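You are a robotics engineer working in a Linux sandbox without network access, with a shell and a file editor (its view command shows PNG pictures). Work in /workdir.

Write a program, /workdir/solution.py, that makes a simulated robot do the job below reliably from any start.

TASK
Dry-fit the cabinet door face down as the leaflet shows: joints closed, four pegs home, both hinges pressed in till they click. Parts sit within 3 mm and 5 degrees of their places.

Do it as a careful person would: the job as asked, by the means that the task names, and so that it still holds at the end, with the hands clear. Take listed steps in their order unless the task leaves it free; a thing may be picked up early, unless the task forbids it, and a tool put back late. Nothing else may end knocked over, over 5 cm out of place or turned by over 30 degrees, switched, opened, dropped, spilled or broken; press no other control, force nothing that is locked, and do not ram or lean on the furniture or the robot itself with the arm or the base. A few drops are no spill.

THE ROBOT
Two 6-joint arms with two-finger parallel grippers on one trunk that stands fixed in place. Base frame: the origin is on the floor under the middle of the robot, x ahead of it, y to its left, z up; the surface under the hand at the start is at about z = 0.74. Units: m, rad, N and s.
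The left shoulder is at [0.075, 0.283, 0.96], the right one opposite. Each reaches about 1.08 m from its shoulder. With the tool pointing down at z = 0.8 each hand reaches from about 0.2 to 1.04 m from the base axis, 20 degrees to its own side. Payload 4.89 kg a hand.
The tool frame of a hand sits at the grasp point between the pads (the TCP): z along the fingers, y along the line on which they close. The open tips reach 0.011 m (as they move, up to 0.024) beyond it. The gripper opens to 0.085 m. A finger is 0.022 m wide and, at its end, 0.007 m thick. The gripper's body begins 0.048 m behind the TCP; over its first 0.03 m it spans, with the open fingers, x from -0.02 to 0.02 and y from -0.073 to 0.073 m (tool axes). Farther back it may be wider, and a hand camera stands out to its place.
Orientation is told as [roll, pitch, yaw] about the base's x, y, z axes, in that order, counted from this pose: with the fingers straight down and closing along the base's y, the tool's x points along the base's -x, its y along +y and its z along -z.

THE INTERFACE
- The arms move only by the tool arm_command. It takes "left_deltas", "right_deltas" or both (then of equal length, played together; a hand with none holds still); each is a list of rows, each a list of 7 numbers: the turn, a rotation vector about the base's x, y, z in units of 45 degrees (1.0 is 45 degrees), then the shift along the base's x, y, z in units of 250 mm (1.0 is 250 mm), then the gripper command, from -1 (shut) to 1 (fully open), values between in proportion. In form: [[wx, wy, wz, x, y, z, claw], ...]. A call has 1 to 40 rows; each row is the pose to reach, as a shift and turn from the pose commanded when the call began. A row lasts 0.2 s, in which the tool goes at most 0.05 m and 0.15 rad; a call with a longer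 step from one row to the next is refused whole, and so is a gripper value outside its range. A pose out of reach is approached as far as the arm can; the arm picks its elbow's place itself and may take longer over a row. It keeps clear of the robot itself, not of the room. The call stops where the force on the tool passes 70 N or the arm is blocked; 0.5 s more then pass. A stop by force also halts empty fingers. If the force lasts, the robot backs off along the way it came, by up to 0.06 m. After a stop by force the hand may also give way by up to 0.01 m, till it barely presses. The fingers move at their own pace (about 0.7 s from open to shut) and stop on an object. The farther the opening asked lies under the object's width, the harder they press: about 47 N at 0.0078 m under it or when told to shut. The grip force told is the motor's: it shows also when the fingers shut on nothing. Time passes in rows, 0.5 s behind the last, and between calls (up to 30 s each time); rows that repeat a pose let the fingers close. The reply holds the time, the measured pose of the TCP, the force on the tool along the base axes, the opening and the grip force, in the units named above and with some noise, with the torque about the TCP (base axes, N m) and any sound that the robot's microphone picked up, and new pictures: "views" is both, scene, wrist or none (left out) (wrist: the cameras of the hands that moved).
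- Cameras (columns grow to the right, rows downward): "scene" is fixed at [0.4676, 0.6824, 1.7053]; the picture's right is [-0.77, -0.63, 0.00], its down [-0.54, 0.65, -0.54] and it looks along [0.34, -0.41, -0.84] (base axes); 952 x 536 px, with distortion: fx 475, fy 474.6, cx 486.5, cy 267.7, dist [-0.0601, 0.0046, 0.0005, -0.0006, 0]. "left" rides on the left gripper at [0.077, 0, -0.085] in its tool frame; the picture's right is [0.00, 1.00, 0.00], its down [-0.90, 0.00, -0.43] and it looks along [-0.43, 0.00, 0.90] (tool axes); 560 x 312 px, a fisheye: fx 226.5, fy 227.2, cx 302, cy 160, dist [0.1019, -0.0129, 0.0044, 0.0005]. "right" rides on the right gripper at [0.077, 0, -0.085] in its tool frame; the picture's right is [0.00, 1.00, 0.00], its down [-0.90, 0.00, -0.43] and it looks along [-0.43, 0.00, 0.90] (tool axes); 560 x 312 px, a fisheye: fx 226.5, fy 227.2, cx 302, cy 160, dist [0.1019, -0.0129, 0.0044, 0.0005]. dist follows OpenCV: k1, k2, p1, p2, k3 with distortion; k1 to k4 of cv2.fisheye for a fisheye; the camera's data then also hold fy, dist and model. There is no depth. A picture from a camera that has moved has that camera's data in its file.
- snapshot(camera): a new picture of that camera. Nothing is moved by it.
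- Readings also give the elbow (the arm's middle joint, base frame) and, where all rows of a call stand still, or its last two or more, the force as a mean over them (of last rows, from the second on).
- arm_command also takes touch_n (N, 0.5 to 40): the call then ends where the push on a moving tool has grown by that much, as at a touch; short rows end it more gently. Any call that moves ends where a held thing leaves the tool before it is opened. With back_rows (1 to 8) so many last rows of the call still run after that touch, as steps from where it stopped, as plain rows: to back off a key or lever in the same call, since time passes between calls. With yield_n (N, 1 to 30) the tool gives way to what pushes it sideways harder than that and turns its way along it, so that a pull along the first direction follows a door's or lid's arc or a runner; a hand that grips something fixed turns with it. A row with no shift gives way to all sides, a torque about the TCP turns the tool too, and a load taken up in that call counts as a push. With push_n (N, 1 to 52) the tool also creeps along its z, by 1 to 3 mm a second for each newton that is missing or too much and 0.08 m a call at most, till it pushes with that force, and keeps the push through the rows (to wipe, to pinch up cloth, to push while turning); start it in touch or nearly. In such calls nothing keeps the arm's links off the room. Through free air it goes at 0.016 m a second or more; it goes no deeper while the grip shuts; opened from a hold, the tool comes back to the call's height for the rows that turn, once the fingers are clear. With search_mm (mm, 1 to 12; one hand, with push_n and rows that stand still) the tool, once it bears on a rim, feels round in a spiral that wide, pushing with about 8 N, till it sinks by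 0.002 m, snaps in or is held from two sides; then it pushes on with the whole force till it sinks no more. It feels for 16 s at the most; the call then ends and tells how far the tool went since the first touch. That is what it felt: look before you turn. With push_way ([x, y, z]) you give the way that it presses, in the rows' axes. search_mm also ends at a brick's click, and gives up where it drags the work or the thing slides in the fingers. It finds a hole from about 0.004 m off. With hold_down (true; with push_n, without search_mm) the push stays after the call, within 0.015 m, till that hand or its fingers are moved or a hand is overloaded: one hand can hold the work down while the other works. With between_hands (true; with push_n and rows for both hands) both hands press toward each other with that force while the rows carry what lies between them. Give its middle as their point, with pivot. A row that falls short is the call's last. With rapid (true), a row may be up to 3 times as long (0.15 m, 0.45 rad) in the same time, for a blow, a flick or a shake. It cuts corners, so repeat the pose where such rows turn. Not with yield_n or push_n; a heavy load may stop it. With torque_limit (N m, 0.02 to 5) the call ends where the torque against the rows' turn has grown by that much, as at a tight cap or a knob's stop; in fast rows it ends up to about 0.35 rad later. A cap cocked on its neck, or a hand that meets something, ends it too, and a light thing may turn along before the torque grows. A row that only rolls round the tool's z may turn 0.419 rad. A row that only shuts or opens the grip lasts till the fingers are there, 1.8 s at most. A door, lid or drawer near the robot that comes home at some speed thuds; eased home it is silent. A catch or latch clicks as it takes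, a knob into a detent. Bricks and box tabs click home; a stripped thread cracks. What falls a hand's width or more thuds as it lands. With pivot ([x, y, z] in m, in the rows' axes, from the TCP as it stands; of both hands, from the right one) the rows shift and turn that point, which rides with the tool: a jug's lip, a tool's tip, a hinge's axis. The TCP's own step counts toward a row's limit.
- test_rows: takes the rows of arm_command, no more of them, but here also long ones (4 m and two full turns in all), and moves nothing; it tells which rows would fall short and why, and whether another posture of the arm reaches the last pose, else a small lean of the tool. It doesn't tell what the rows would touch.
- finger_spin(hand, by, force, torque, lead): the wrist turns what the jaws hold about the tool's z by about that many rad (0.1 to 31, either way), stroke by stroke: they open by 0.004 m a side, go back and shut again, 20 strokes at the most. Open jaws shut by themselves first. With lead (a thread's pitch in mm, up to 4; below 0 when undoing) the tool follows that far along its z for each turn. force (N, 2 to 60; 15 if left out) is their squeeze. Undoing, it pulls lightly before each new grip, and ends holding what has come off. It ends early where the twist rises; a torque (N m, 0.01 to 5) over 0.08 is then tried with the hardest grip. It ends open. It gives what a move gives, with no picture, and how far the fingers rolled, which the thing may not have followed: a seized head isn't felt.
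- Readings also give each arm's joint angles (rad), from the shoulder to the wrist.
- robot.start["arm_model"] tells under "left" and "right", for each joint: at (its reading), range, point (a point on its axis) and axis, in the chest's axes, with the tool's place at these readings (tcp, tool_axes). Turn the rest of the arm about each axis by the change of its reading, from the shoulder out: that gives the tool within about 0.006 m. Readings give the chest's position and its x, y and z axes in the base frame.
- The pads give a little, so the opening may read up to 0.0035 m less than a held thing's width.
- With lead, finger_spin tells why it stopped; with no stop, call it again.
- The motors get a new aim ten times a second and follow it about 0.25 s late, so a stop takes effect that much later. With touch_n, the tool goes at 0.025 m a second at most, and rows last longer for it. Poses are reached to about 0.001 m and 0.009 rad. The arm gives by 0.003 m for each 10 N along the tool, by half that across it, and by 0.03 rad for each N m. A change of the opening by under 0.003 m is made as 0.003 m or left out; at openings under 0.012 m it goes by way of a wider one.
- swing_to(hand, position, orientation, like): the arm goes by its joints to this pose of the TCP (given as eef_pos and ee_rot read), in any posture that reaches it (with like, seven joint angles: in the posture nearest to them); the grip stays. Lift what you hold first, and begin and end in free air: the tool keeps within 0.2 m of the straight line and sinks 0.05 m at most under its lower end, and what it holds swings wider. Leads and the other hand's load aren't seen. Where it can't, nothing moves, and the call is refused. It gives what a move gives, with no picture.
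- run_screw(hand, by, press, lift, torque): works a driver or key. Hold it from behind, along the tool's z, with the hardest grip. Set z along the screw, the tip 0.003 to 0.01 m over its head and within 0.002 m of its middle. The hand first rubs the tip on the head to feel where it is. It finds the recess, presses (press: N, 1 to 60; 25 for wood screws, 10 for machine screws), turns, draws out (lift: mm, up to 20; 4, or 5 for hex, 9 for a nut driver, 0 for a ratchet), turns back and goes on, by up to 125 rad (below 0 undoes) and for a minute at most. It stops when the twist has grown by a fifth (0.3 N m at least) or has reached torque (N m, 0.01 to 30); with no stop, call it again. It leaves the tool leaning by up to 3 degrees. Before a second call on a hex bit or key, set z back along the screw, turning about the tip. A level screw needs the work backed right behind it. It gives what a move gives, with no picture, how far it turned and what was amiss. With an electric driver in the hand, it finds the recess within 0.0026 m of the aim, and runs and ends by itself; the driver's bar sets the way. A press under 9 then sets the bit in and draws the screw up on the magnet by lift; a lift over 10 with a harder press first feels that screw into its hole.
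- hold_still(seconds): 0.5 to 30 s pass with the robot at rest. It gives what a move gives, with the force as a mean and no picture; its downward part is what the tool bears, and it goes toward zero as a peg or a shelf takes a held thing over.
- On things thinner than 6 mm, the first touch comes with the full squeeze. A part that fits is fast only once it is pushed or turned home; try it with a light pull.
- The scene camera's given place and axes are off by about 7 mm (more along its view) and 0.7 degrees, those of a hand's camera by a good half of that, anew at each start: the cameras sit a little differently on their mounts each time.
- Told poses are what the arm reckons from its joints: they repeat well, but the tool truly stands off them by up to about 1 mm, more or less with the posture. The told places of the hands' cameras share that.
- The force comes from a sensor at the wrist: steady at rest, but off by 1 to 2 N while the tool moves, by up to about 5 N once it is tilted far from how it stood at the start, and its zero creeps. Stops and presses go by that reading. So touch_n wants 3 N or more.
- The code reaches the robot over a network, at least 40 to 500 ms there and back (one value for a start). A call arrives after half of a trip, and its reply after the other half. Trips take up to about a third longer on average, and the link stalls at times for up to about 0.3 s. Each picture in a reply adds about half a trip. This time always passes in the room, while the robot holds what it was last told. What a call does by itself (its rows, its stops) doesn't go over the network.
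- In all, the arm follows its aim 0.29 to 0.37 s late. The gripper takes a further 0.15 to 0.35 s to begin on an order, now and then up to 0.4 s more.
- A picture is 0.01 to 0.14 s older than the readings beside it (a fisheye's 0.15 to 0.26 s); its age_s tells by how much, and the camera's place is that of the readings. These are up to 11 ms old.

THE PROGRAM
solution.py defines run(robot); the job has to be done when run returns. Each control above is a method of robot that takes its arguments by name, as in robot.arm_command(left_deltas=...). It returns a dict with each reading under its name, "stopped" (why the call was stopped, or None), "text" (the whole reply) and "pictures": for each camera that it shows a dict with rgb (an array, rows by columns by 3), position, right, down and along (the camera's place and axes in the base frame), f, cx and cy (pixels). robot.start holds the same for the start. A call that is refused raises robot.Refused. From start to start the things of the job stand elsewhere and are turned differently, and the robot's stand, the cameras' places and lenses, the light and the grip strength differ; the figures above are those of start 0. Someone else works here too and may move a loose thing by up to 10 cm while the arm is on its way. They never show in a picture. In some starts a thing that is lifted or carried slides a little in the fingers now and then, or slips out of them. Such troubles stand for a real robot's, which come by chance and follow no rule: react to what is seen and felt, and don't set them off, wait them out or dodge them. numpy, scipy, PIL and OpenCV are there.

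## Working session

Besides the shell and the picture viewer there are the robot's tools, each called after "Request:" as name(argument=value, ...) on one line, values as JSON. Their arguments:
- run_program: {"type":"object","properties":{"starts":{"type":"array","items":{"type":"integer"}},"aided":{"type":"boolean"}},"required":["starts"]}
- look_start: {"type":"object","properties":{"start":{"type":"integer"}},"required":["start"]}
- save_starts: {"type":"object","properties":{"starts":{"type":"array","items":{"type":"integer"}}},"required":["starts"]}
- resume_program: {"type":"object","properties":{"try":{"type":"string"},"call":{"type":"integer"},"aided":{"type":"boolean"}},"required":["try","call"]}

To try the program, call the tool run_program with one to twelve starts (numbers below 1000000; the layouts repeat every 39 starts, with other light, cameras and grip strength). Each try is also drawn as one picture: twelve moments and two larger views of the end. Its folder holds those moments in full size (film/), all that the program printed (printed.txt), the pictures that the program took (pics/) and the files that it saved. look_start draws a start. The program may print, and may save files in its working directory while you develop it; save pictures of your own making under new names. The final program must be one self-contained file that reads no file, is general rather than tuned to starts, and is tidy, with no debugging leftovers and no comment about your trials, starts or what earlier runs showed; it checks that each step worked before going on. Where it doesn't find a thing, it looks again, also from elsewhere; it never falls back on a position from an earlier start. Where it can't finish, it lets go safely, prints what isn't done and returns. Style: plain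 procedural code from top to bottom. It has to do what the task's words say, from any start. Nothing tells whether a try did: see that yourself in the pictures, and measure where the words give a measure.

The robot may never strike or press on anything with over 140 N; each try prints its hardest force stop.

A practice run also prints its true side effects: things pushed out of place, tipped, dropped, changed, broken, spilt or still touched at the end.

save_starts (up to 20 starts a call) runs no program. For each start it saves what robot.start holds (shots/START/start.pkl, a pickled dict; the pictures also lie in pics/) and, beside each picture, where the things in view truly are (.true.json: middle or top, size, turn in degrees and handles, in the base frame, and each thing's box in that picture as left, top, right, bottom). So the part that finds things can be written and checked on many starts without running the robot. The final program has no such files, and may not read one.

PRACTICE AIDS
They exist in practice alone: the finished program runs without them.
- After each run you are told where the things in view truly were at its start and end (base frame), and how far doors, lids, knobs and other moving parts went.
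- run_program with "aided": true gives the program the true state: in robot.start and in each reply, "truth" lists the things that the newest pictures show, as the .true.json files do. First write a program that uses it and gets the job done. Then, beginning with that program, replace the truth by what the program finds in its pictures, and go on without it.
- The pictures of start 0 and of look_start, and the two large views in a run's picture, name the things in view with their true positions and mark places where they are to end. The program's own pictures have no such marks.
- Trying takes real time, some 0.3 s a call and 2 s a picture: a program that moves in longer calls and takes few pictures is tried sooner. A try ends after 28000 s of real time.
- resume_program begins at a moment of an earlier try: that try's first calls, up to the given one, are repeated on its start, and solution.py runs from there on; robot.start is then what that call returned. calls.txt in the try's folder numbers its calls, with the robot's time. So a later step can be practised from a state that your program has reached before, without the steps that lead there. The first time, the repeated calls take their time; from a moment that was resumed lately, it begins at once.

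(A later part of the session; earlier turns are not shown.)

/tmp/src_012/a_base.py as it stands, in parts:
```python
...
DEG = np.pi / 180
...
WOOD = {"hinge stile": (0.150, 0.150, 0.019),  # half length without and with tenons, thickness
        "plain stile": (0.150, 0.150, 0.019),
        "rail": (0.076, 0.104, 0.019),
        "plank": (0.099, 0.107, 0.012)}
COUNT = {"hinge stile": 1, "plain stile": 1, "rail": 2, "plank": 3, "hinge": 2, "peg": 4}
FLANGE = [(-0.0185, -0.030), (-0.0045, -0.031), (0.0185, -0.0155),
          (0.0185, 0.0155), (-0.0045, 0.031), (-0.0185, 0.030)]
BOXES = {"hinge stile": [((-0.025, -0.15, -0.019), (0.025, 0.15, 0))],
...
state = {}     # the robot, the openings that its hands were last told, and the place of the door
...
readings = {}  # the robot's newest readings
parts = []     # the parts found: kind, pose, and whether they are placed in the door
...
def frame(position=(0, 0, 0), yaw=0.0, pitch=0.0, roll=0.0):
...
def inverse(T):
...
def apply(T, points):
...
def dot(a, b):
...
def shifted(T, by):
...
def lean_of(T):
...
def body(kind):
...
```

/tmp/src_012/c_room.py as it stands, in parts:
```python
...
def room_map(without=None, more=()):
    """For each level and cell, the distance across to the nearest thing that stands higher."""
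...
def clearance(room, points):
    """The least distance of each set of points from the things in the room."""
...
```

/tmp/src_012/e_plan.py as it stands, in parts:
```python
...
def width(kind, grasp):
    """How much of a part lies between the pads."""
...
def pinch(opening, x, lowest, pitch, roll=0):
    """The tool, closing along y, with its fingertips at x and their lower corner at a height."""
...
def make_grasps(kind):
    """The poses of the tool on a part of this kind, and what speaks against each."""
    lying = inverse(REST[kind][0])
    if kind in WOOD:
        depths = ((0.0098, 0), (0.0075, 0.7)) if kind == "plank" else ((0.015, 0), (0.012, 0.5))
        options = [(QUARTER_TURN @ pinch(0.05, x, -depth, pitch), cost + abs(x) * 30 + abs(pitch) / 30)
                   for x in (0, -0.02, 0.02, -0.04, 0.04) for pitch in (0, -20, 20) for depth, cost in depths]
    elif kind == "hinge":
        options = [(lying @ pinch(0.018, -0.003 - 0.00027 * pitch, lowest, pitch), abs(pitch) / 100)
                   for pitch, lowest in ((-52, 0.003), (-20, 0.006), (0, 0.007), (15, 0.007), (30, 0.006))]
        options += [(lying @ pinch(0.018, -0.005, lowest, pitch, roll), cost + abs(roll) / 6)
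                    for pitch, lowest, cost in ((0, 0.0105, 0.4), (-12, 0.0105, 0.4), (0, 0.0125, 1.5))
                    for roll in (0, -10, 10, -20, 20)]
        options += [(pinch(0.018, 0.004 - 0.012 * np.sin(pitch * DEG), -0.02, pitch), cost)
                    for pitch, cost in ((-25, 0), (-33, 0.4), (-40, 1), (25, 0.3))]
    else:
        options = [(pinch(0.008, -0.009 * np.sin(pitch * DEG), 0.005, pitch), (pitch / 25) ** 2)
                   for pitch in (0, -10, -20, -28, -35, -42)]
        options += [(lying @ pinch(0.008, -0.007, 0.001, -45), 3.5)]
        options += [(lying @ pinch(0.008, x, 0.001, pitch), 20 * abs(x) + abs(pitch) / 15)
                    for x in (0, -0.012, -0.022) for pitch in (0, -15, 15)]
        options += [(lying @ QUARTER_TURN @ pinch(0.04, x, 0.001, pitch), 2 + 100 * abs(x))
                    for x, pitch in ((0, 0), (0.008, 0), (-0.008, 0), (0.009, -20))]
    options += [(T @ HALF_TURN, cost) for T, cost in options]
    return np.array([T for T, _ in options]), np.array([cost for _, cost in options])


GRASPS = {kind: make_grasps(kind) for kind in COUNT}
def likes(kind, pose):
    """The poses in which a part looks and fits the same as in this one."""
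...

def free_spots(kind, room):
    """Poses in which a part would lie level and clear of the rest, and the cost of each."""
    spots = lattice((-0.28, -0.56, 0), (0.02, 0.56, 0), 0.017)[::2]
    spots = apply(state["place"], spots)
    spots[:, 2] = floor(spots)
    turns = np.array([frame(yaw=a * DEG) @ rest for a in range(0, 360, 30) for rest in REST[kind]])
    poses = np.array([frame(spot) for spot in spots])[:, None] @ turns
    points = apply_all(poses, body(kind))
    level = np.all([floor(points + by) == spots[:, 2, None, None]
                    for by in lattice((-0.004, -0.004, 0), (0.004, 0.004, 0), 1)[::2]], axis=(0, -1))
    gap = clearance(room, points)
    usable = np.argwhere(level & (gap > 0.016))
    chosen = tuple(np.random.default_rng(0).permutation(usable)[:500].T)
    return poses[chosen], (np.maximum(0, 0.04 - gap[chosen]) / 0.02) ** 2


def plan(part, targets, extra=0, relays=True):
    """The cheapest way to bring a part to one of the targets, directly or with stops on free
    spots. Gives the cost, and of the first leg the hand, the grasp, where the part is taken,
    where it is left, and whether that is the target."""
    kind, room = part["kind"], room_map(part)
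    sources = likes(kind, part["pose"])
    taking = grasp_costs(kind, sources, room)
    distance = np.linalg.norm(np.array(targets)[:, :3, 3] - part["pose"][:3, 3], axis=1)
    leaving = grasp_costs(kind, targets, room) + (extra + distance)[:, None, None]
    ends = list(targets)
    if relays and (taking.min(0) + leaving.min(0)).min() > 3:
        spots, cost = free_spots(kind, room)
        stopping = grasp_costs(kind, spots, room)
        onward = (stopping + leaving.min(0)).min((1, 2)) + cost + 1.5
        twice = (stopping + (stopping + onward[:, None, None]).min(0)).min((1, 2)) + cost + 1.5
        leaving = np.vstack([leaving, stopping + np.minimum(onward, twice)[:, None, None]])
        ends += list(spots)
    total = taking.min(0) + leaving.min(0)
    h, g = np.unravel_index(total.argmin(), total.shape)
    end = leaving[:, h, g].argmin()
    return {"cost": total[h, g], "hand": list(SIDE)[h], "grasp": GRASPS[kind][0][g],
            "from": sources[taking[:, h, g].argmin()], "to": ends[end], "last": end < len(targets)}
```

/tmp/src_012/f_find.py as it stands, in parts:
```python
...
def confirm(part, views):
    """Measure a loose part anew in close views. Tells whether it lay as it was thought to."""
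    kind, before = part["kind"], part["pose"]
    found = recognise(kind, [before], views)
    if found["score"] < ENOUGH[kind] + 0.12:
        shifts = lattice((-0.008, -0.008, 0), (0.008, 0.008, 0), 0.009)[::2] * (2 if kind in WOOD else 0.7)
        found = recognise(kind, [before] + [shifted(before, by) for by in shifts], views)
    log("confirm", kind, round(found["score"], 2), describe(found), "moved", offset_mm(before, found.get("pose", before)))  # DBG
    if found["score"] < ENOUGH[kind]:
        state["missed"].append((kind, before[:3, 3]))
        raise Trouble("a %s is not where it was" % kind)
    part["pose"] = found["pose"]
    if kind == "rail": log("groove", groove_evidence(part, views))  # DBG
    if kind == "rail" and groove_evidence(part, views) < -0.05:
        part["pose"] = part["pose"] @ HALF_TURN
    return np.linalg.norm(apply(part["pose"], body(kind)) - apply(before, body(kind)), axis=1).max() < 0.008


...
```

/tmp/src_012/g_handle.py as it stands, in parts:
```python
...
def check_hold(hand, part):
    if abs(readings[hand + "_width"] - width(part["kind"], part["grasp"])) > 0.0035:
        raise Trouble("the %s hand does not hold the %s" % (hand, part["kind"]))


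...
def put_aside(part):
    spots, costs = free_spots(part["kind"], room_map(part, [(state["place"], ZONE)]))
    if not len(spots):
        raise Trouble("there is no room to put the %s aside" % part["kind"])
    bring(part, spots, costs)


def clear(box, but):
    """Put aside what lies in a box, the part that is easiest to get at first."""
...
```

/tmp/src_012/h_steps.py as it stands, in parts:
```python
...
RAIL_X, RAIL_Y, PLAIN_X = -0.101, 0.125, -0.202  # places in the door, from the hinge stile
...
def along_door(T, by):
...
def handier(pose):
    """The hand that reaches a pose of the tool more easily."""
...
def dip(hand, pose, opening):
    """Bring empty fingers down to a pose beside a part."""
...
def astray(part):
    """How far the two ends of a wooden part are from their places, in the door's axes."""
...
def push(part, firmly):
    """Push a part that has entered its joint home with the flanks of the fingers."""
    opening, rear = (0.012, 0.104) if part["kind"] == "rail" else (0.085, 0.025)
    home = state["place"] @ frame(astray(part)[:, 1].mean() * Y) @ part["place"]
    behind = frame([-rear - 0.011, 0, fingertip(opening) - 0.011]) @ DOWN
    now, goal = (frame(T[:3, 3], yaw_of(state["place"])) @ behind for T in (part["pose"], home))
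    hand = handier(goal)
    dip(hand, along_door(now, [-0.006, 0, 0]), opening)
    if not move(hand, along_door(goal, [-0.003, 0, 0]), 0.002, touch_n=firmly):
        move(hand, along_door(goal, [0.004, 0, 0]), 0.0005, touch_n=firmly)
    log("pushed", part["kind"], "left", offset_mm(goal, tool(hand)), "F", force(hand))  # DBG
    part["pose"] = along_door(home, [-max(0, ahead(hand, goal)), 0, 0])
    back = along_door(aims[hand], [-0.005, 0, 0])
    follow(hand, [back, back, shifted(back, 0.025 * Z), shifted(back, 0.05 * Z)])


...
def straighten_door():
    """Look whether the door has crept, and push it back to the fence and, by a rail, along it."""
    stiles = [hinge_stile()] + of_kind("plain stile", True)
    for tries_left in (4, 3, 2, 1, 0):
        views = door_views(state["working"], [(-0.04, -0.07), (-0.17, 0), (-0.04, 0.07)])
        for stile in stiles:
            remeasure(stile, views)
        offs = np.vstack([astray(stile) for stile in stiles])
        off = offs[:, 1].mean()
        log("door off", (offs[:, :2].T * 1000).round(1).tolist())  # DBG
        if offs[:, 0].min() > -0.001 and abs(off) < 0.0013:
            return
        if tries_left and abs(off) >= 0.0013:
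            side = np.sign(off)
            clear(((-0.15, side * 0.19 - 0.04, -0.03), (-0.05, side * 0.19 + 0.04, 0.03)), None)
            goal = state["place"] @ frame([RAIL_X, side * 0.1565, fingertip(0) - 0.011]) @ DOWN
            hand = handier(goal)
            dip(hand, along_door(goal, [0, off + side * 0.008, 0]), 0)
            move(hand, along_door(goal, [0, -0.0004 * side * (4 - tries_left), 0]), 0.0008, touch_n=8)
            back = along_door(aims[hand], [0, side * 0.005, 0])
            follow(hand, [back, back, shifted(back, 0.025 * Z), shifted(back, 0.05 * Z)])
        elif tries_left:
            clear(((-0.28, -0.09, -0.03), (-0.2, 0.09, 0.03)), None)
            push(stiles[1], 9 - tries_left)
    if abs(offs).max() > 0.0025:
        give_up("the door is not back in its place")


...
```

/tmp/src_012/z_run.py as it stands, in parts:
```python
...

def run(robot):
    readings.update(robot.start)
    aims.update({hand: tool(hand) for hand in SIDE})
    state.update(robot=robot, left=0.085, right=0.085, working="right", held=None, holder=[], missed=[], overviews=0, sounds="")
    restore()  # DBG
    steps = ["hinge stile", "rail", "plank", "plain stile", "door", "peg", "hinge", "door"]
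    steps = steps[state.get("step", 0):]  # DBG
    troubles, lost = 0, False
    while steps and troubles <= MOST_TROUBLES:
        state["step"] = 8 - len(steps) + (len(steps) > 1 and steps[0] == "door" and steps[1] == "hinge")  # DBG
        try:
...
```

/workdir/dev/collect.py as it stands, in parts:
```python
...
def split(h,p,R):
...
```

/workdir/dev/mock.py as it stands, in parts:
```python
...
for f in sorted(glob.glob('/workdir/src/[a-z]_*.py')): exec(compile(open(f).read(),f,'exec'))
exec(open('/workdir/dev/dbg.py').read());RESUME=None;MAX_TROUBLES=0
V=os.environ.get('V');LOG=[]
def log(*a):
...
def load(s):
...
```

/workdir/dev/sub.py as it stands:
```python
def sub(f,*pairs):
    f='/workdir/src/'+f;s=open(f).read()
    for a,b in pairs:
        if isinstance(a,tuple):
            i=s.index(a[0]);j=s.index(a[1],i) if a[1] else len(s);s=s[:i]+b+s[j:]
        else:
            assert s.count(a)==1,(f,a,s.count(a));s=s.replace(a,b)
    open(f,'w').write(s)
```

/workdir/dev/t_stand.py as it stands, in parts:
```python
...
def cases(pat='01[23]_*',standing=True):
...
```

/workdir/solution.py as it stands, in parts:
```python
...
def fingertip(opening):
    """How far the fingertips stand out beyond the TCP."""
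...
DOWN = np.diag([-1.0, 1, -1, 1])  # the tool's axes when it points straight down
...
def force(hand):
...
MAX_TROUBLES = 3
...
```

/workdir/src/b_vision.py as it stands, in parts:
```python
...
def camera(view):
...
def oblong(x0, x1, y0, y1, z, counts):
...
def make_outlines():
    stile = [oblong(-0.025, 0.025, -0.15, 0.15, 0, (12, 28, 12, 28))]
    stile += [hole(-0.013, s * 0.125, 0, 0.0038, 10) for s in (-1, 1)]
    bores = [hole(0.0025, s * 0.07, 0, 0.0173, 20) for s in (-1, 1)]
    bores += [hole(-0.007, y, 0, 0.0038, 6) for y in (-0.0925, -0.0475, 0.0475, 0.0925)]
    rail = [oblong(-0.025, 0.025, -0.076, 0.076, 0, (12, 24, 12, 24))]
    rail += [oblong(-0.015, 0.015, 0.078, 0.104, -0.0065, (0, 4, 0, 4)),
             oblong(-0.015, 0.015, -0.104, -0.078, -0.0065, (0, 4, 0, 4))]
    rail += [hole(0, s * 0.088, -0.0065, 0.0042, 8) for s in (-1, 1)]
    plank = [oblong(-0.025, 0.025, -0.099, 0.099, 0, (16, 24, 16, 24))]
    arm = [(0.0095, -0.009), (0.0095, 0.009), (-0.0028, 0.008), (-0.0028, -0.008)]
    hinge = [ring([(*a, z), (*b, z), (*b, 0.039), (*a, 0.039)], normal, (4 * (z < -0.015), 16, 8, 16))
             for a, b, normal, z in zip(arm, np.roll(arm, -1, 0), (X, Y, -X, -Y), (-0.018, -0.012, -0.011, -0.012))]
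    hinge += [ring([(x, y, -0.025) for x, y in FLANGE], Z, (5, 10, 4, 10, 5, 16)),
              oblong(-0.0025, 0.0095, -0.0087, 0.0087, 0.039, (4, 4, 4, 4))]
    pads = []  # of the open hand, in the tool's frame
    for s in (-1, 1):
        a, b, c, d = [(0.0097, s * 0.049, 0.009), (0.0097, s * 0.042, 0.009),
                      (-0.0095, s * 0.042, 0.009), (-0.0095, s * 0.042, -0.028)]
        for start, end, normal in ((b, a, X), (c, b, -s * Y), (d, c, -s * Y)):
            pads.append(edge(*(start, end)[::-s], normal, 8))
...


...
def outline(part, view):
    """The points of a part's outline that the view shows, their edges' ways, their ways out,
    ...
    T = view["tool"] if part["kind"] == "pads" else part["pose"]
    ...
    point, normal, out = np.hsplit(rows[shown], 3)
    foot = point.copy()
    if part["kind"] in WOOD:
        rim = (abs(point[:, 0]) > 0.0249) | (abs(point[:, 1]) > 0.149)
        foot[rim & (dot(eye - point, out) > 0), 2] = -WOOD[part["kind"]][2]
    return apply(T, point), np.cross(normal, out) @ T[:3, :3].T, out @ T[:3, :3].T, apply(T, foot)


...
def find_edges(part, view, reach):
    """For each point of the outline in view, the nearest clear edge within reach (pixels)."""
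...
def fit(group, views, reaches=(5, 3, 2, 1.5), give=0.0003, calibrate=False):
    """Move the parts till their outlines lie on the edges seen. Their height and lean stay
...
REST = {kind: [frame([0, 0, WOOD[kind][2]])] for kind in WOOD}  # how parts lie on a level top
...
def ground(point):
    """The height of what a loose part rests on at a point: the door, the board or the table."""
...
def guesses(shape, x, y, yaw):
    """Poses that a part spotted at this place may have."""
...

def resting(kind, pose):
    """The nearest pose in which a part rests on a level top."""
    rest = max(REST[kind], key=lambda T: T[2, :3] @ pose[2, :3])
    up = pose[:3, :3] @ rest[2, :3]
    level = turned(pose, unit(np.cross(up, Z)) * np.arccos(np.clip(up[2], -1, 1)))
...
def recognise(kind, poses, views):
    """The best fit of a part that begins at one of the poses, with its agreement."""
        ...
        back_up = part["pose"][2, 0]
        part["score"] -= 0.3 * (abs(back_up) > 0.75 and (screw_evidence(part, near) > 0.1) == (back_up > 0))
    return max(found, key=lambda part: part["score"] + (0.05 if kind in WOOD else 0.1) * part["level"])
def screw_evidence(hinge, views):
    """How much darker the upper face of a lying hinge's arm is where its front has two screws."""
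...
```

View /tmp/a.png

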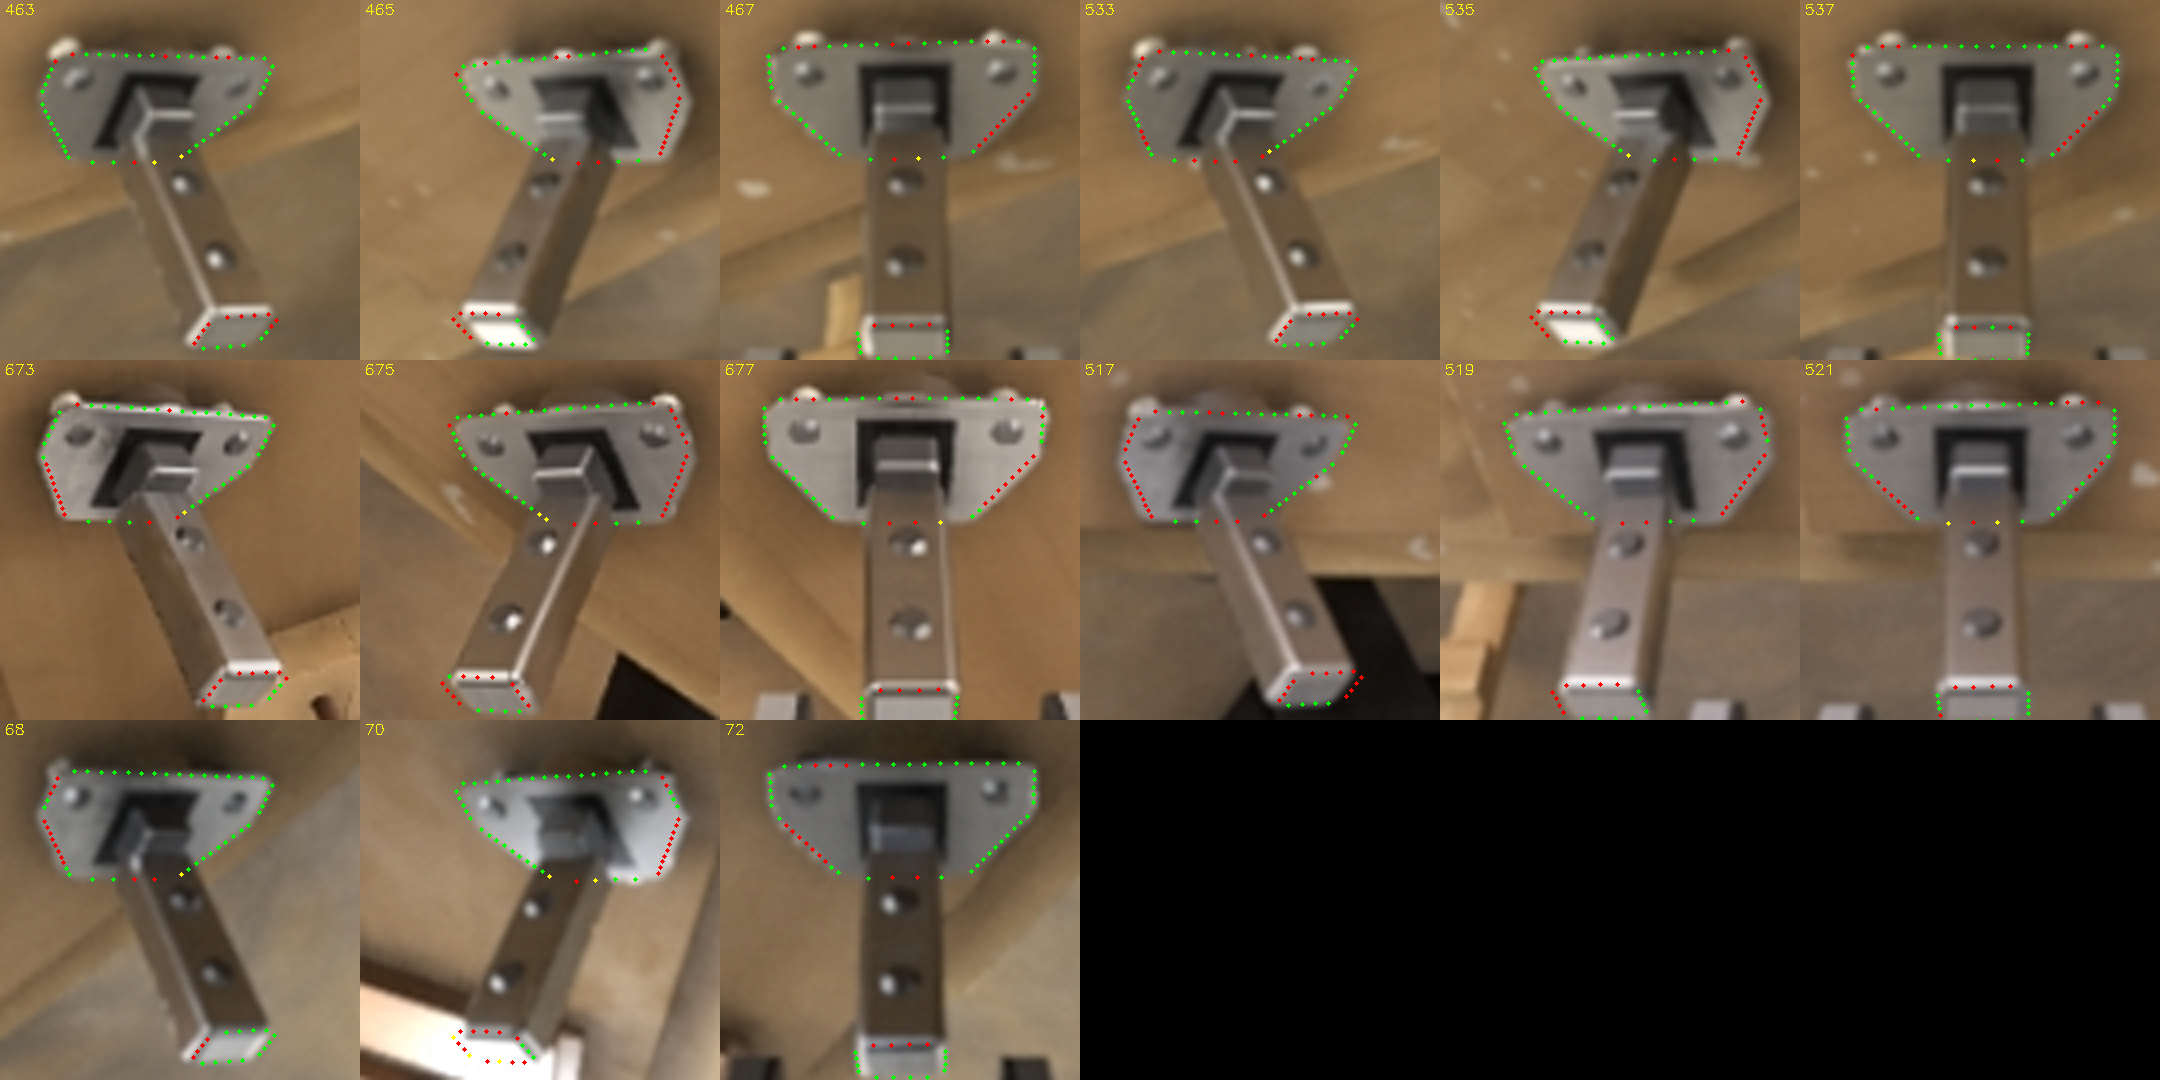

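```bash
cd /workdir; cat > dev/t_model.py <<'EOF'
exec(open('/workdir/dev/t_stand.py').read().split("if __name__")[0])
from collections import defaultdict
R=defaultdict(list)
for run,n,s,part,vs in cases(standing=sys.argv[1]=='s'):
    p=dict(part);p['pose']=resting('hinge',p['pose'])
    if sys.argv[1]!='s' and (abs(p['pose'][2,0]-.97)>.01 or abs((p['pose']-part['pose'])[:3,3]).max()>0.002): continue
    fit([p],vs,give=1e-5)
    for v in vs:
        f=find_edges(p,v,4)
        if not f: continue
        _,_,out,_=outline(p,v);C=camera(v)[:3,3]
        t=-dot(f[1],f[0]-C)/dot(f[1],out);q=apply(inverse(p['pose']),f[0]);o=out@p['pose'][:3,:3]
        near=dot(C-f[0],out)>0
        for a,b,c,s_,nr in zip(q,o,t,f[2],near):
            if s_>.6: R[(round(a[2],3) if sys.argv[1]=='s' else 0,round(a[0],4) if sys.argv[1]=='s' else round(a[2],3),round(abs(a[1]),4),tuple(np.round([b[0],abs(b[1]),b[2]],1)+0))].append((c*1000,nr))
for k in sorted(R,key=lambda k:(k[0],k[3],k[1],k[2])):
    a=np.array(R[k])
    if len(a)>8: print(np.array(k[:3])*1000,np.array(k[3]),len(a),'near %.1f far %.1f'%(np.median(a[a[:,1]>0,0]) if (a[:,1]>0).any() else np.nan,np.median(a[a[:,1]==0,0]) if (a[:,1]==0).any() else np.nan))
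EOF
python3 dev/t_model.py s; python3 dev/t_model.py l
```

```text
[-25.  -18.5   1.8] [-1.  0.  0.] 180 near 0.7 far nan
[-25.  -18.5   5.3] [-1.  0.  0.] 180 near 0.6 far nan
[-25.  -18.5   8.8] [-1.  0.  0.] 180 near 0.5 far nan
[-25.  -18.5  12.4] [-1.  0.  0.] 180 near 0.5 far nan
[-25.  -18.5  15.9] [-1.  0.  0.] 180 near 0.5 far nan
[-25.  -18.5  19.4] [-1.  0.  0.] 180 near 0.5 far nan
[-25.  -18.5  22.9] [-1.  0.  0.] 180 near 0.5 far nan
[-25.  -18.5  26.5] [-1.  0.  0.] 180 near 0.1 far nan
[-25.  -16.2  30.2] [-0.1  1.   0. ] 180 near 2.0 far -0.2
[-25.  -13.8  30.3] [-0.1  1.   0. ] 180 near 1.6 far 0.1
[-25.  -11.5  30.5] [-0.1  1.   0. ] 180 near 1.4 far 0.1
[-25.   -9.2  30.7] [-0.1  1.   0. ] 180 near 1.1 far -0.0
[-25.   -6.8  30.8] [-0.1  1.   0. ] 180 near 0.9 far -0.2
[-25.   -2.4  29.6] [0.6 0.8 0. ] 180 near 1.8 far 0.6
[-25.   -0.3  28.2] [0.6 0.8 0. ] 180 near 1.8 far 0.8
[-25.    1.8  26.8] [0.6 0.8 0. ] 180 near 1.9 far 0.8
[-25.    3.9  25.4] [0.6 0.8 0. ] 180 near 1.8 far 1.0
[-25.   6.  24.] [0.6 0.8 0. ] 180 near 1.8 far 0.9
[-25.    8.   22.5] [0.6 0.8 0. ] 180 near 1.9 far 1.0
[-25.   10.1  21.1] [0.6 0.8 0. ] 180 near 1.9 far 1.0
[-25.   12.2  19.7] [0.6 0.8 0. ] 178 near 1.9 far 1.1
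[-25.   14.3  18.3] [0.6 0.8 0. ] 146 near 1.7 far 1.0
[-25.   16.4  16.9] [0.6 0.8 0. ] 136 near 1.2 far 0.5
[-25.   18.5   3.1] [1. 0. 0.] 98 near nan far -0.5
[-25.   18.5   9.3] [1. 0. 0.] 146 near nan far -0.3
[39.  -2.5  1.7] [-1.  0.  0.] 180 near 3.0 far nan
[39.  -2.5  5.2] [-1.  0.  0.] 178 near 3.0 far nan
[39.  -0.1  8.7] [0. 1. 0.] 178 near 2.9 far -1.1
[39.   2.3  8.7] [0. 1. 0.] 177 near 2.9 far -0.9
[39.   4.7  8.7] [0. 1. 0.] 179 near 2.8 far -1.3
[39.   7.1  8.7] [0. 1. 0.] 179 near 2.8 far -1.3
[39.   9.5  1.7] [1. 0. 0.] 178 near nan far 0.2
[39.   9.5  5.2] [1. 0. 0.] 178 near nan far 0.1
[  0.  -18.    1.8] [ 0.  0. -1.] 249 near -0.0 far -0.4
[  0.  -18.    5.4] [ 0.  0. -1.] 248 near -0.3 far -0.7
[ 0. 39.  1.] [0. 0. 1.] 250 near 0.1 far 0.0
[ 0. 39.  3.] [0. 0. 1.] 250 near 0.1 far 0.0
[ 0. 39.  5.] [0. 0. 1.] 249 near 0.0 far -0.0
[ 0. 39.  7.] [0. 0. 1.] 247 near -0.2 far -0.2
[  0. -15.   9.] [0. 1. 0.] 248 near 0.0 far -0.1
[  0. -11.   9.] [0. 1. 0.] 248 near 0.1 far 0.0
[ 0. -8.  9.] [0. 1. 0.] 248 near 0.1 far 0.1
[ 0. -5.  9.] [0. 1. 0.] 249 near 0.1 far 0.0
[ 0. -1.  9.] [0. 1. 0.] 249 near 0.1 far -0.0
[0. 2. 9.] [0. 1. 0.] 247 near 0.0 far -0.0
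[0. 5. 9.] [0. 1. 0.] 248 near 0.1 far -0.0
[0. 9. 9.] [0. 1. 0.] 247 near 0.1 far -0.0
[ 0. 12.  9.] [0. 1. 0.] 247 near 0.1 far -0.0
[ 0. 16.  9.] [0. 1. 0.] 247 near 0.2 far -0.1
[ 0. 19.  9.] [0. 1. 0.] 247 near 0.1 far -0.0
[ 0. 22.  9.] [0. 1. 0.] 247 near 0.1 far -0.1
[ 0. 26.  9.] [0. 1. 0.] 247 near 0.1 far -0.0
[ 0. 29.  9.] [0. 1. 0.] 247 near 0.1 far -0.0
[ 0. 32.  9.] [0. 1. 0.] 248 near 0.1 far -0.1
[ 0. 36.  9.] [0. 1. 0.] 246 near 0.1 far -0.1
```

```bash
cd /workdir; cat > dev/t_shift.py <<'EOF'
exec(open('/workdir/dev/t_stand.py').read().split("if __name__")[0])
P=[]
for run,n,s,part,vs in cases():
    p=dict(part);p['pose']=resting('hinge',p['pose']);fit([p],vs,give=1e-5);P.append(p['pose'])
if sys.argv[1]=='save': np.save('/tmp/P.npy',P)
else:
    d=np.array([(inverse(a)@b)[:3,3] for a,b in zip(np.load('/tmp/P.npy'),P)])*1000;print('shift',d.mean(0),d.std(0))
EOF
python3 dev/t_shift.py save; python3 - <<'EOF'
exec(open('dev/sub.py').read())
sub('a_base.py',('''FLANGE = [(-0.0185, -0.030), (-0.0045, -0.031), (0.0185, -0.0155),
          (0.0185, 0.0155), (-0.0045, 0.031), (-0.0185, 0.030)]''','''FLANGE = [(-0.0183, -0.0305), (-0.003, -0.031), (0.0182, -0.0168),
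          (0.0182, 0.0168), (-0.003, 0.031), (-0.0183, 0.0305)]'''))
sub('b_vision.py',('oblong(-0.0025, 0.0095, -0.0087, 0.0087, 0.039, (4, 4, 4, 4))','oblong(-0.0025, 0.0095, -0.0077, 0.0077, 0.039, (4, 4, 4, 4))'),
('(5, 10, 4, 10, 5, 16)','(5, 9, 2, 9, 5, 16)'),
('''    foot = point.copy()
    if part["kind"] in WOOD:
        rim = (abs(point[:, 0]) > 0.0249) | (abs(point[:, 1]) > 0.149)
        foot[rim & (dot(eye - point, out) > 0), 2] = -WOOD[part["kind"]][2]
''','''    near = dot(eye - point, out) > 0
    if part["kind"] == "hinge":  # its rounded edges look grey farther down
        point[:, 2] -= near * (normal[:, 2] > 0.9) * np.where(point[:, 2] > 0, 0.004, 0.0012)
    foot = point.copy()
    if part["kind"] in WOOD:
        rim = (abs(point[:, 0]) > 0.0249) | (abs(point[:, 1]) > 0.149)
        foot[rim & near, 2] = -WOOD[part["kind"]][2]
'''))
EOF
python3 dev/t_shift.py c; python3 dev/t_model.py s | awk 'NR%2==1';  python3 dev/t_stand.py s 0.0
```

```text
shift [ 0.4362  0.0774 -0.0003] [0.3097 0.3989 0.0002]
[-26.  -18.3   1.8] [-1.  0.  0.] 180 near 0.5 far nan
[-26.  -18.3   9. ] [-1.  0.  0.] 180 near 0.2 far nan
[-26.  -18.3  16.1] [-1.  0.  0.] 180 near 0.3 far nan
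[-26.  -18.3  23.3] [-1.  0.  0.] 180 near 0.2 far nan
[-26.  -15.8  30.6] [0. 1. 0.] 36 near 0.9 far nan
[-26.  -13.2  30.7] [0. 1. 0.] 59 near 0.5 far nan
[-26.  -10.7  30.8] [0. 1. 0.] 20 near 0.3 far nan
[-26.  -10.6  30.8] [0. 1. 0.] 12 near 0.3 far nan
[-26.   -5.6  30.9] [0. 1. 0.] 22 near 0.2 far nan
[-26.   -0.9  29.6] [0.6 0.8 0. ] 23 near 0.6 far nan
[-26.    3.4  26.7] [0.6 0.8 0. ] 23 near 0.8 far nan
[-26.    7.6  23.9] [0.6 0.8 0. ] 23 near 0.8 far nan
[-26.   11.8  21.1] [0.6 0.8 0. ] 23 near 0.7 far nan
[-26.   16.1  18.2] [0.6 0.8 0. ] 23 near 0.8 far nan
[-25.  -15.7  30.6] [0. 1. 0.] 55 near nan far -0.3
[-25.  -10.7  30.7] [0. 1. 0.] 24 near nan far -0.1
[-25.  -10.6  30.7] [0. 1. 0.] 31 near nan far -0.1
[-25.   -8.1  30.8] [0. 1. 0.] 121 near nan far -0.2
[-25.   -5.5  30.9] [0. 1. 0.] 61 near nan far -0.3
[-25.    1.2  28.2] [0.6 0.8 0. ] 157 near nan far -0.0
[-25.    5.5  25.3] [0.6 0.8 0. ] 157 near nan far -0.1
[-25.    9.7  22.5] [0.6 0.8 0. ] 157 near nan far -0.0
[-25.   14.   19.6] [0.6 0.8 0. ] 142 near nan far 0.1
[-25.   18.2   5.6] [1. 0. 0.] 103 near nan far -0.5
[35.  -2.5  4.6] [-1.  0.  0.] 180 near -1.9 far nan
[35.   2.3  7.7] [0. 1. 0.] 59 near -0.1 far nan
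[35.   7.1  7.7] [0. 1. 0.] 59 near -0.3 far nan
[39.   2.3  7.7] [0. 1. 0.] 120 near nan far -0.3
[39.   7.1  7.7] [0. 1. 0.] 120 near nan far -0.4
[39.   9.5  4.6] [1. 0. 0.] 178 near nan far -0.3
[(0.76, 0.0, 0.3, '139', 86.0, 3.0), (0.77, 0.0, 0.31, '131', 126.0, 3.0), (0.79, 0.0, 0.17, '1312', 70.0, 3.0), (0.81, 0.0, 0.15, '130', 72.0, 3.0), (0.81, 0.0, 0.23, '1298', 521.0, 3.0), (0.82, 0.0, 0.22, '1292', 467.0, 3.0), (0.82, 0.0, 0.31, '1318', 127.0, 3.0), (0.82, 0.0, 0.33, '1317', 70.0, 3.0), (0.83, 0.0, 0.24, '138', 139.0, 3.0), (0.83, 0.0, 0.33, '1316', 72.0, 3.0), (0.84, 0.0, 0.22, '138', 85.0, 3.0), (0.84, 0.0, 0.25, '133', 123.0, 3.0), (0.85, 0.0, 0.23, '1293', 677.0, 3.0), (0.86, 0.0, 0.24, '130', 125.0, 3.0), (0.86, 0.0, 0.31, '1310', 71.0, 3.0), (0.86, 0.0, 0.42, '1310', 94.0, 3.0), (0.87, 0.0, 0.07, '1311', 122.0, 3.0), (0.87, 0.0, 0.14, '1318', 72.0, 3.0), (0.87, 0.0, 0.15, '1316', 110.0, 3.0), (0.87, 0.0, 0.27, '131', 86.0, 3.0), (0.87, 0.0, 0.39, '133', 70.0, 3.0), (0.88, 0.0, 0.27, '1285', 687.0, 3.0), (0.88, 0.0, 0.27, '1293', 589.0, 3.0), (0.88, 0.0, 0.27, '135', 100.0, 3.0), (0.89, 0.0, 0.35, '1317', 109.0, 3.0), (0.9, 0.0, 0.24, '1285', 584.0, 2.0), (0.9, 0.0, 0.27, '1311', 69.0, 2.0), (0.9, 0.0, 0.27, '1312', 125.0, 3.0), (0.9, 0.0, 0.28, '139', 124.0, 2.0), (0.91, 0.0, 0.22, '1292', 537.0, 3.0), (0.92, 0.0, 0.22, '1298', 582.0, 3.0)]
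```

```bash
cd /workdir; python3 - <<'EOF'
exec(open('dev/sub.py').read())
sub('b_vision.py',('oblong(-0.0025, 0.0095, -0.0077','oblong(-0.001, 0.0095, -0.0077'),('0.004, 0.0012)','0.004, 0.0017)'),
('screw_evidence(part, near) > 0.1)','screw_evidence(part, near) > 0.08)'))
sub('f_find.py',('''    found = recognise(kind, [before], views)
''','''    poses = [before]
    if kind == "hinge" and lean_of(before) > 1:  # from afar, it may seem to lie on another side
        poses += guesses(kind, *before[:2, 3], np.arctan2(-before[1, 2], -before[0, 2]))
    found = recognise(kind, poses, views)
'''),('''found = recognise(kind, [before] + [shifted(before, by) for by in shifts], views)''','''found = recognise(kind, poses + [shifted(before, by) for by in shifts], views)'''))
sub('e_plan.py',(('''        options = [(lying @ pinch(0.018, -0.003 - 0.00027''','''    else:
        options = [(pinch(0.008'''),'''        options = [(pinch(0.018, 0.004 - 0.012 * np.sin(pitch * DEG), -0.02, pitch), cost)
                   for pitch, cost in ((-25, 0), (-33, 0.4), (-40, 1), (25, 0.3))]
        for lying, z in ((lying, 0), (inverse(REST[kind][2]), -0.0015)):  # with its back up, or its front
            options += [(lying @ pinch(0.018, -0.003 - 0.00027 * pitch, z + lowest, pitch), abs(pitch) / 100)
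                        for pitch, lowest in ((-52, 0.0033), (-20, 0.006), (0, 0.007), (15, 0.007), (30, 0.006))]
            options += [(lying @ pinch(0.018, -0.005, z + lowest, pitch, roll), cost + abs(roll) / 6)
                        for pitch, lowest, cost in ((0, 0.0105, 0.4), (-12, 0.0105, 0.4), (0, 0.0125, 1.5))
                        for roll in (0, -10, 10, -20, 20)]
        for side in (-1, 1):  # on its side
            options += [(frame([0.0034, 0, 0], side * yaw * DEG) @ pinch(0.0125, x, lowest, pitch), 2)
                        for yaw, x, lowest, pitch in ((90, 0, -0.02, -53), (90, 0.004, -0.008, -99),
                                                      (70, 0.006, -0.008, -99), (110, 0.006, -0.008, -99))]
'''),
('''for rest in REST[kind]])
    poses = np.array([frame(spot)''','''for rest in REST[kind][:rests]])
    poses = np.array([frame(spot)'''),
('''def free_spots(kind, room):''','''def free_spots(kind, room, rests=2):'''),
('''    ends = list(targets)
''','''    leaving += np.where((np.array(targets)[:, None] @ GRASPS[kind][0])[:, None, :, 2, 2] > -0.69, np.inf, 0)
    ends = list(targets)
'''))
sub('g_handle.py',('''    if abs(readings[hand + "_width"] - width(part["kind"], part["grasp"])) > 0.0035:''','''    off = readings[hand + "_width"] - width(part["kind"], part["grasp"])
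    if abs(off) > (0.006 if part["kind"] == "hinge" else 0.0035):'''))
EOF
sed -n '/^def free_spots/,$p' src/e_plan.py
```

```text
def free_spots(kind, room, rests=2):
    """Poses in which a part would lie level and clear of the rest, and the cost of each."""
    spots = lattice((-0.28, -0.56, 0), (0.02, 0.56, 0), 0.017)[::2]
    spots = apply(state["place"], spots)
    spots[:, 2] = floor(spots)
    turns = np.array([frame(yaw=a * DEG) @ rest for a in range(0, 360, 30) for rest in REST[kind][:rests]])
    poses = np.array([frame(spot) for spot in spots])[:, None] @ turns
    points = apply_all(poses, body(kind))
    level = np.all([floor(points + by) == spots[:, 2, None, None]
                    for by in lattice((-0.004, -0.004, 0), (0.004, 0.004, 0), 1)[::2]], axis=(0, -1))
    gap = clearance(room, points)
    usable = np.argwhere(level & (gap > 0.016))
    chosen = tuple(np.random.default_rng(0).permutation(usable)[:500].T)
    return poses[chosen], (np.maximum(0, 0.04 - gap[chosen]) / 0.02) ** 2


def plan(part, targets, extra=0, relays=True):
    """The cheapest way to bring a part to one of the targets, directly or with stops on free
    spots. Gives the cost, and of the first leg the hand, the grasp, where the part is taken,
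    where it is left, and whether that is the target."""
    kind, room = part["kind"], room_map(part)
    sources = likes(kind, part["pose"])
    taking = grasp_costs(kind, sources, room)
    distance = np.linalg.norm(np.array(targets)[:, :3, 3] - part["pose"][:3, 3], axis=1)
    leaving = grasp_costs(kind, targets, room) + (extra + distance)[:, None, None]
    leaving += np.where((np.array(targets)[:, None] @ GRASPS[kind][0])[:, None, :, 2, 2] > -0.69, np.inf, 0)
    ends = list(targets)
    if relays and (taking.min(0) + leaving.min(0)).min() > 3:
        spots, cost = free_spots(kind, room)
        stopping = grasp_costs(kind, spots, room)
        onward = (stopping + leaving.min(0)).min((1, 2)) + cost + 1.5
        twice = (stopping + (stopping + onward[:, None, None]).min(0)).min((1, 2)) + cost + 1.5
        leaving = np.vstack([leaving, stopping + np.minimum(onward, twice)[:, None, None]])
        ends += list(spots)
    total = taking.min(0) + leaving.min(0)
    h, g = np.unravel_index(total.argmin(), total.shape)
    end = leaving[:, h, g].argmin()
    return {"cost": total[h, g], "hand": list(SIDE)[h], "grasp": GRASPS[kind][0][g],
            "from": sources[taking[:, h, g].argmin()], "to": ends[end], "last": end < len(targets)}
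```

```bash
cd /workdir; python3 - <<'EOF'
exec(open('dev/sub.py').read())
sub('e_plan.py',('''def free_spots(kind, room, rests=2):
    """Poses in which a part would lie level and clear of the rest, and the cost of each."""
''','''def free_spots(part, room):
    """Poses in which a part would stand, or lie as it does now, level and clear of the rest,
    and the cost of each."""
    kind = part["kind"]
    rests = [rest for rest in REST[kind] if lean_of(rest) < 1 or rest is nearest_rest(kind, part["pose"])]
'''),('for rest in REST[kind][:rests]]','for rest in rests]'),('free_spots(kind, room)\n','free_spots(part, room)\n'))
sub('g_handle.py',('free_spots(part["kind"], room_map','free_spots(part, room_map'))
sub('b_vision.py',('''def resting(kind, pose):''','''def nearest_rest(kind, pose):
    return max(REST[kind], key=lambda T: T[2, :3] @ pose[2, :3])


def resting(kind, pose):'''),('''    rest = max(REST[kind], key=lambda T: T[2, :3] @ pose[2, :3])
    up =''','''    rest = nearest_rest(kind, pose)
    up ='''))
EOF
cat > dev/t_plan.py <<'EOF'
import sys
argv=sys.argv[1:];sys.argv=sys.argv[:1]
exec(open('/workdir/dev/mock.py').read())
kind=argv[0];rng=np.random.default_rng(int(argv[2]) if len(argv)>2 else 0);bad=0
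for it in range(int(argv[1])):
    s=int(rng.integers(39));parts.clear();state.clear();load(s);P=state['place']
    parts[:]=parts[:1]+[dict(kind=k,pose=P@T,place=T,placed=True,home=True) for k,T in [('rail',frame([RAIL_X,y,0],np.sign(y)*np.pi/2)) for y in(-RAIL_Y,RAIL_Y)]+[('plank',frame([-.05*i,0,0])) for i in (1,2,3)]+[('plain stile',frame([PLAIN_X,0,0],np.pi))]]
    holes=[(-.013,-.125),(-.013,.125),(-.189,.125),(-.189,-.125)];k=4 if kind=='hinge' else int(rng.integers(4))
    parts+=[dict(kind='peg',pose=P@frame([*h,.004]),placed=True) for h in holes[:k]]+[dict(kind='peg',pose=P@frame([0,-.32+.04*i,.001]),placed=False) for i in range(3-k)]
    while True:
        at=apply(P,[rng.uniform(-.27,.03),rng.uniform(-.15,.45) if kind=='hinge' else rng.uniform(-.4,.25),0]);r=int(rng.choice([0,1,2,2,3,4])) if kind=='hinge' else 0
        T=frame([*at[:2],ground(at)],rng.uniform(0,7))@REST[kind][r];q=apply(T,body(kind))
        if len({ground(p) for p in q})==1 and clearance(room_map(),q+.003*Z)>0: break
    part=dict(kind=kind,pose=T,placed=False);parts.append(part)
    target=P@(frame([.0025,.07,.027]) if kind=='hinge' else frame([*holes[k],.004]));legs=[]
    for _ in range(5):
        leg=plan(part,likes(kind,target));legs.append('%.1f'%leg['cost'])
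        if not np.isfinite(leg['cost']) or leg['last']: break
        part['pose']=leg['to']
    ok=leg['last'] and np.isfinite(leg['cost']);bad+=not ok
    if not ok or len(legs)>2 or V: print('OK ' if ok else 'BAD',s,'rest',r,(inverse(P)@T)[:3,3].round(3),'x %.2f'%P[0,3],'arm',T[:2,2].round(1),legs,flush=True)
print('bad',bad)
EOF
export OMP_NUM_THREADS=1 OPENBLAS_NUM_THREADS=1; (timeout 560 python3 dev/t_plan.py peg 80 > /tmp/p1.txt 2>&1 &); time timeout 560 python3 dev/t_plan.py hinge 50; cat /tmp/p1.txt
```

```text
OK  21 rest 0 [-0.076  0.219 -0.007] x 0.90 arm [ 0.9 -0.4] ['5.1', '3.5', '0.7']
OK  17 rest 0 [-0.112  0.036  0.012] x 0.90 arm [0.9 0.2] ['5.1', '3.4', '0.9']
OK  29 rest 4 [-0.142  0.222  0.   ] x 0.90 arm [-0.8 -0.6] ['12.1', '6.3', '0.6']
OK  23 rest 4 [-0.132  0.305  0.   ] x 0.90 arm [0.9 0.3] ['12.1', '6.4', '0.7']
OK  26 rest 0 [-0.05   0.219 -0.007] x 0.90 arm [-1.  -0.2] ['5.1', '3.6', '0.9']
OK  22 rest 4 [-0.046  0.366  0.   ] x 0.90 arm [ 0.2 -1. ] ['13.2', '6.4', '0.7']
OK  3 rest 3 [-0.249  0.371  0.   ] x 0.90 arm [0.9 0.3] ['12.2', '6.4', '0.7']
OK  12 rest 0 [-0.005  0.324 -0.007] x 0.90 arm [0.7 0.7] ['5.2', '3.4', '0.9']
OK  6 rest 4 [0.018 0.28  0.   ] x 0.90 arm [0.6 0.8] ['12.0', '6.4', '0.7']
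bad 0
bad 0
real	3m11.579s
user	2m38.194s
sys	0m26.613s
```

```bash
cd /workdir; python3 - <<'EOF'
exec(open('dev/sub.py').read())
sub('h_steps.py',(('''        offs = np.vstack([astray(stile) for stile in stiles])''','''            hand = handier(goal)
            dip(hand, along_door(goal, [0, off'''),'''        offs = np.array([astray(stile) for stile in stiles])
        along = offs[..., 1].mean(1)
        off = max(along, key=abs)
        log("door off", (offs[..., :2].T * 1000).round(1).tolist())  # DBG
        if offs[..., 0].min() > -0.001 and abs(off) < 0.0016:
            return
        if tries_left and abs(off) >= 0.0016:
            side = np.sign(off)
            x = RAIL_X + np.clip(30 * side * (along[0] - along[1]), -0.06, 0.06)
            clear(((x - 0.05, side * 0.19 - 0.04, -0.03), (x + 0.05, side * 0.19 + 0.04, 0.03)), None)
            goal = state["place"] @ frame([x, side * 0.1565, fingertip(0) - 0.011]) @ DOWN
'''))
EOF
cat >> dev/dbg.py <<'EOF'
class Slippery:
    """lets go of what is carried now and then"""
    def __init__(s, robot, rate):
        s.r, s.rate, s.start, s.Refused, s.left = robot, rate, robot.start, robot.Refused, 6
        s.rng = np.random.default_rng(int(robot.start["pictures"]["left"]["rgb"].sum()) % 100000)
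    def snapshot(s, **k): return s.r.snapshot(**k)
    def arm_command(s, **k):
        h = "left" if "left_deltas" in k else "right"; rows = [list(r) for r in k[h + "_deltas"]]; part = state["held"]
        if not part or not s.left or state[h] > 0 or "touch_n" in k or force(h)[2] > 3 or s.rng.random() > 1 - (1 - s.rate) ** len(rows): return s.r.arm_command(**k)
        s.left -= 1; at = int(s.rng.integers(len(rows))); rows = rows[:at + 3]
        for r in rows[at:]: r[6] = 2 * (readings[h + "_width"] + 0.007) / 0.085 - 1
        reply = dict(s.r.arm_command(**{h + "_deltas": rows})); reply["stopped"] = "injected: the held thing left the tool"; log("INJECT", part["kind"], at, len(rows))
        return reply
def slippery(robot): return Slippery(robot, SLIP) if SLIP else robot
EOF
sed -i 's|"RESUME = %r\\nMAX_TROUBLES = %s\\n"%(base64.b64encode(open(arg,.rb.).read()) if arg else None,os.environ.get(.MT.,3))|"RESUME = %r\\nMAX_TROUBLES = %s\\nSLIP = %s\\n"%(base64.b64encode(open(arg,"rb").read()) if arg else None,os.environ.get("MT",3),os.environ.get("SLIP",0))|' build.py; cat build.py; python3 - <<'EOF'
exec(open('/workdir/dev/sub.py').read())
sub('z_run.py',('''def run(robot):
''','''def run(robot):
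    robot = slippery(robot)  # DBG
'''))
s=open('/workdir/dev/mock.py').read().replace("RESUME=None;MAX_TROUBLES=0","RESUME=None;MAX_TROUBLES=0;SLIP=0");open('/workdir/dev/mock.py','w').write(s)
EOF
python3 dev/mock.py 7; python3 dev/t_stand.py l 0 | cut -c1-1500;  MT=10 SLIP=0.013 python3 build.py; tail -3 solution.py
```

```text
"""python3 build.py [final | CHECKPOINT.pkl]"""
import glob,sys,base64,os
src="".join(open(f).read() for f in sorted(glob.glob('/workdir/src/[a-z]_*.py')))
arg=sys.argv[1] if len(sys.argv)>1 else ''
if arg=='final':
    src="".join(l for l in src.splitlines(True) if not l.rstrip().endswith('# DBG'))
else:
    src+=open('/workdir/dev/dbg.py').read()+"RESUME = %r\nMAX_TROUBLES = %s\nSLIP = %s\n"%(base64.b64encode(open(arg,"rb").read()) if arg else None,os.environ.get("MT",3),os.environ.get("SLIP",0))
open('/workdir/solution.py','w').write(src);compile(src,'s','exec');print(len(src.splitlines()),'lines')
    take hinge [0.963 0.422 0.756] yaw -98.3 lean 107.0 left cost 12.7 tool [0.96  0.429 0.778] [  9.  -3. -98.] -> [0.627 0.436 0.782] [ 20.   0. -60.] False
7 takes 17 maxcost 12.7 calls 338 rows 2452 pics 98 cpu 56
[(0.08, 0.0, 0.03, '139', 110.0, 3.0), (0.59, 104.0, -0.0, '1292', 429.0, 3.0), (0.64, 104.0, -0.02, '1292', 422.0, 3.0), (0.7, 104.0, -0.2, '1292', 445.0, 3.0), (0.7, 104.0, -0.14, '131', 70.0, 3.0), (0.72, 104.0, -0.06, '138', 123.0, 3.0), (0.75, 104.0, -0.01, '139', 70.0, 3.0), (0.77, 104.0, -0.04, '1298', 560.0, 3.0), (0.79, 104.0, -0.07, '1312', 109.0, 3.0), (0.79, 104.0, 0.03, '133', 107.0, 3.0), (0.8, 100.0, 0.02, '1312', 92.0, 3.0), (0.8, 104.0, 0.03, '138', 107.0, 3.0), (0.82, 108.0, -0.01, '1311', 91.0, 3.0), (0.83, 104.0, -0.03, '138', 69.0, 3.0), (0.84, 104.0, -0.07, '1293', 570.0, 3.0), (0.84, 104.0, -0.03, '1292', 515.0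, 3.0), (0.84, 107.0, 0.03, '1298', 545.0, 2.0), (0.87, 104.0, -0.09, '130', 109.0, 3.0), (0.88, 104.0, -0.03, '135', 84.0, 3.0), (0.89, 104.0, -0.0, '1298', 135.0, 3.0), (0.89, 104.0, 0.01, '133', 54.0, 3.0), (0.9, 104.0, 0.0, '1310', 54.0, 3.0), (0.9, 104.0, 0.0, '133', 92.0, 3.0), (0.9, 104.0, 0.0, '139', 55.0, 3.0), (0.9, 104.0, 0.04, '1285', 521.0, 3.0), (0.9, 111.0, 0.02, '1285', 605.0, 2.0), (0.91, 104.0, -0.03, '1285', 566.0, 3.0), (0.91, 104.0, -0.01, '1316', 94.0, 3.0), (0.91, 104.0, -0.01, '1317', 54.0, 3.0), (0.91, 104.0, -0.01, '1317', 92.0, 3.0), (0.91, 104.0, 0.03, '138', 54.0, 3.0), (0.91, 106.0, -0.0, '130', 94.0, 3.0), (0.91, 112.0, 0.01, '1293', 613.0, 2.0), (0.92, 104.0, -0.01, '1285', 621.0, 3.0), (0.92, 104.0, 0.05, '1293', 554.0, 3.0), (0.93, 104.0, -0.02, '131', 110.0, 3.0), (0.93, 104.0, -0.0, '1298', 500.0, 2.0), (0.93, 1
1716 lines
RESUME = None
MAX_TROUBLES = 10
SLIP = 0.013
```

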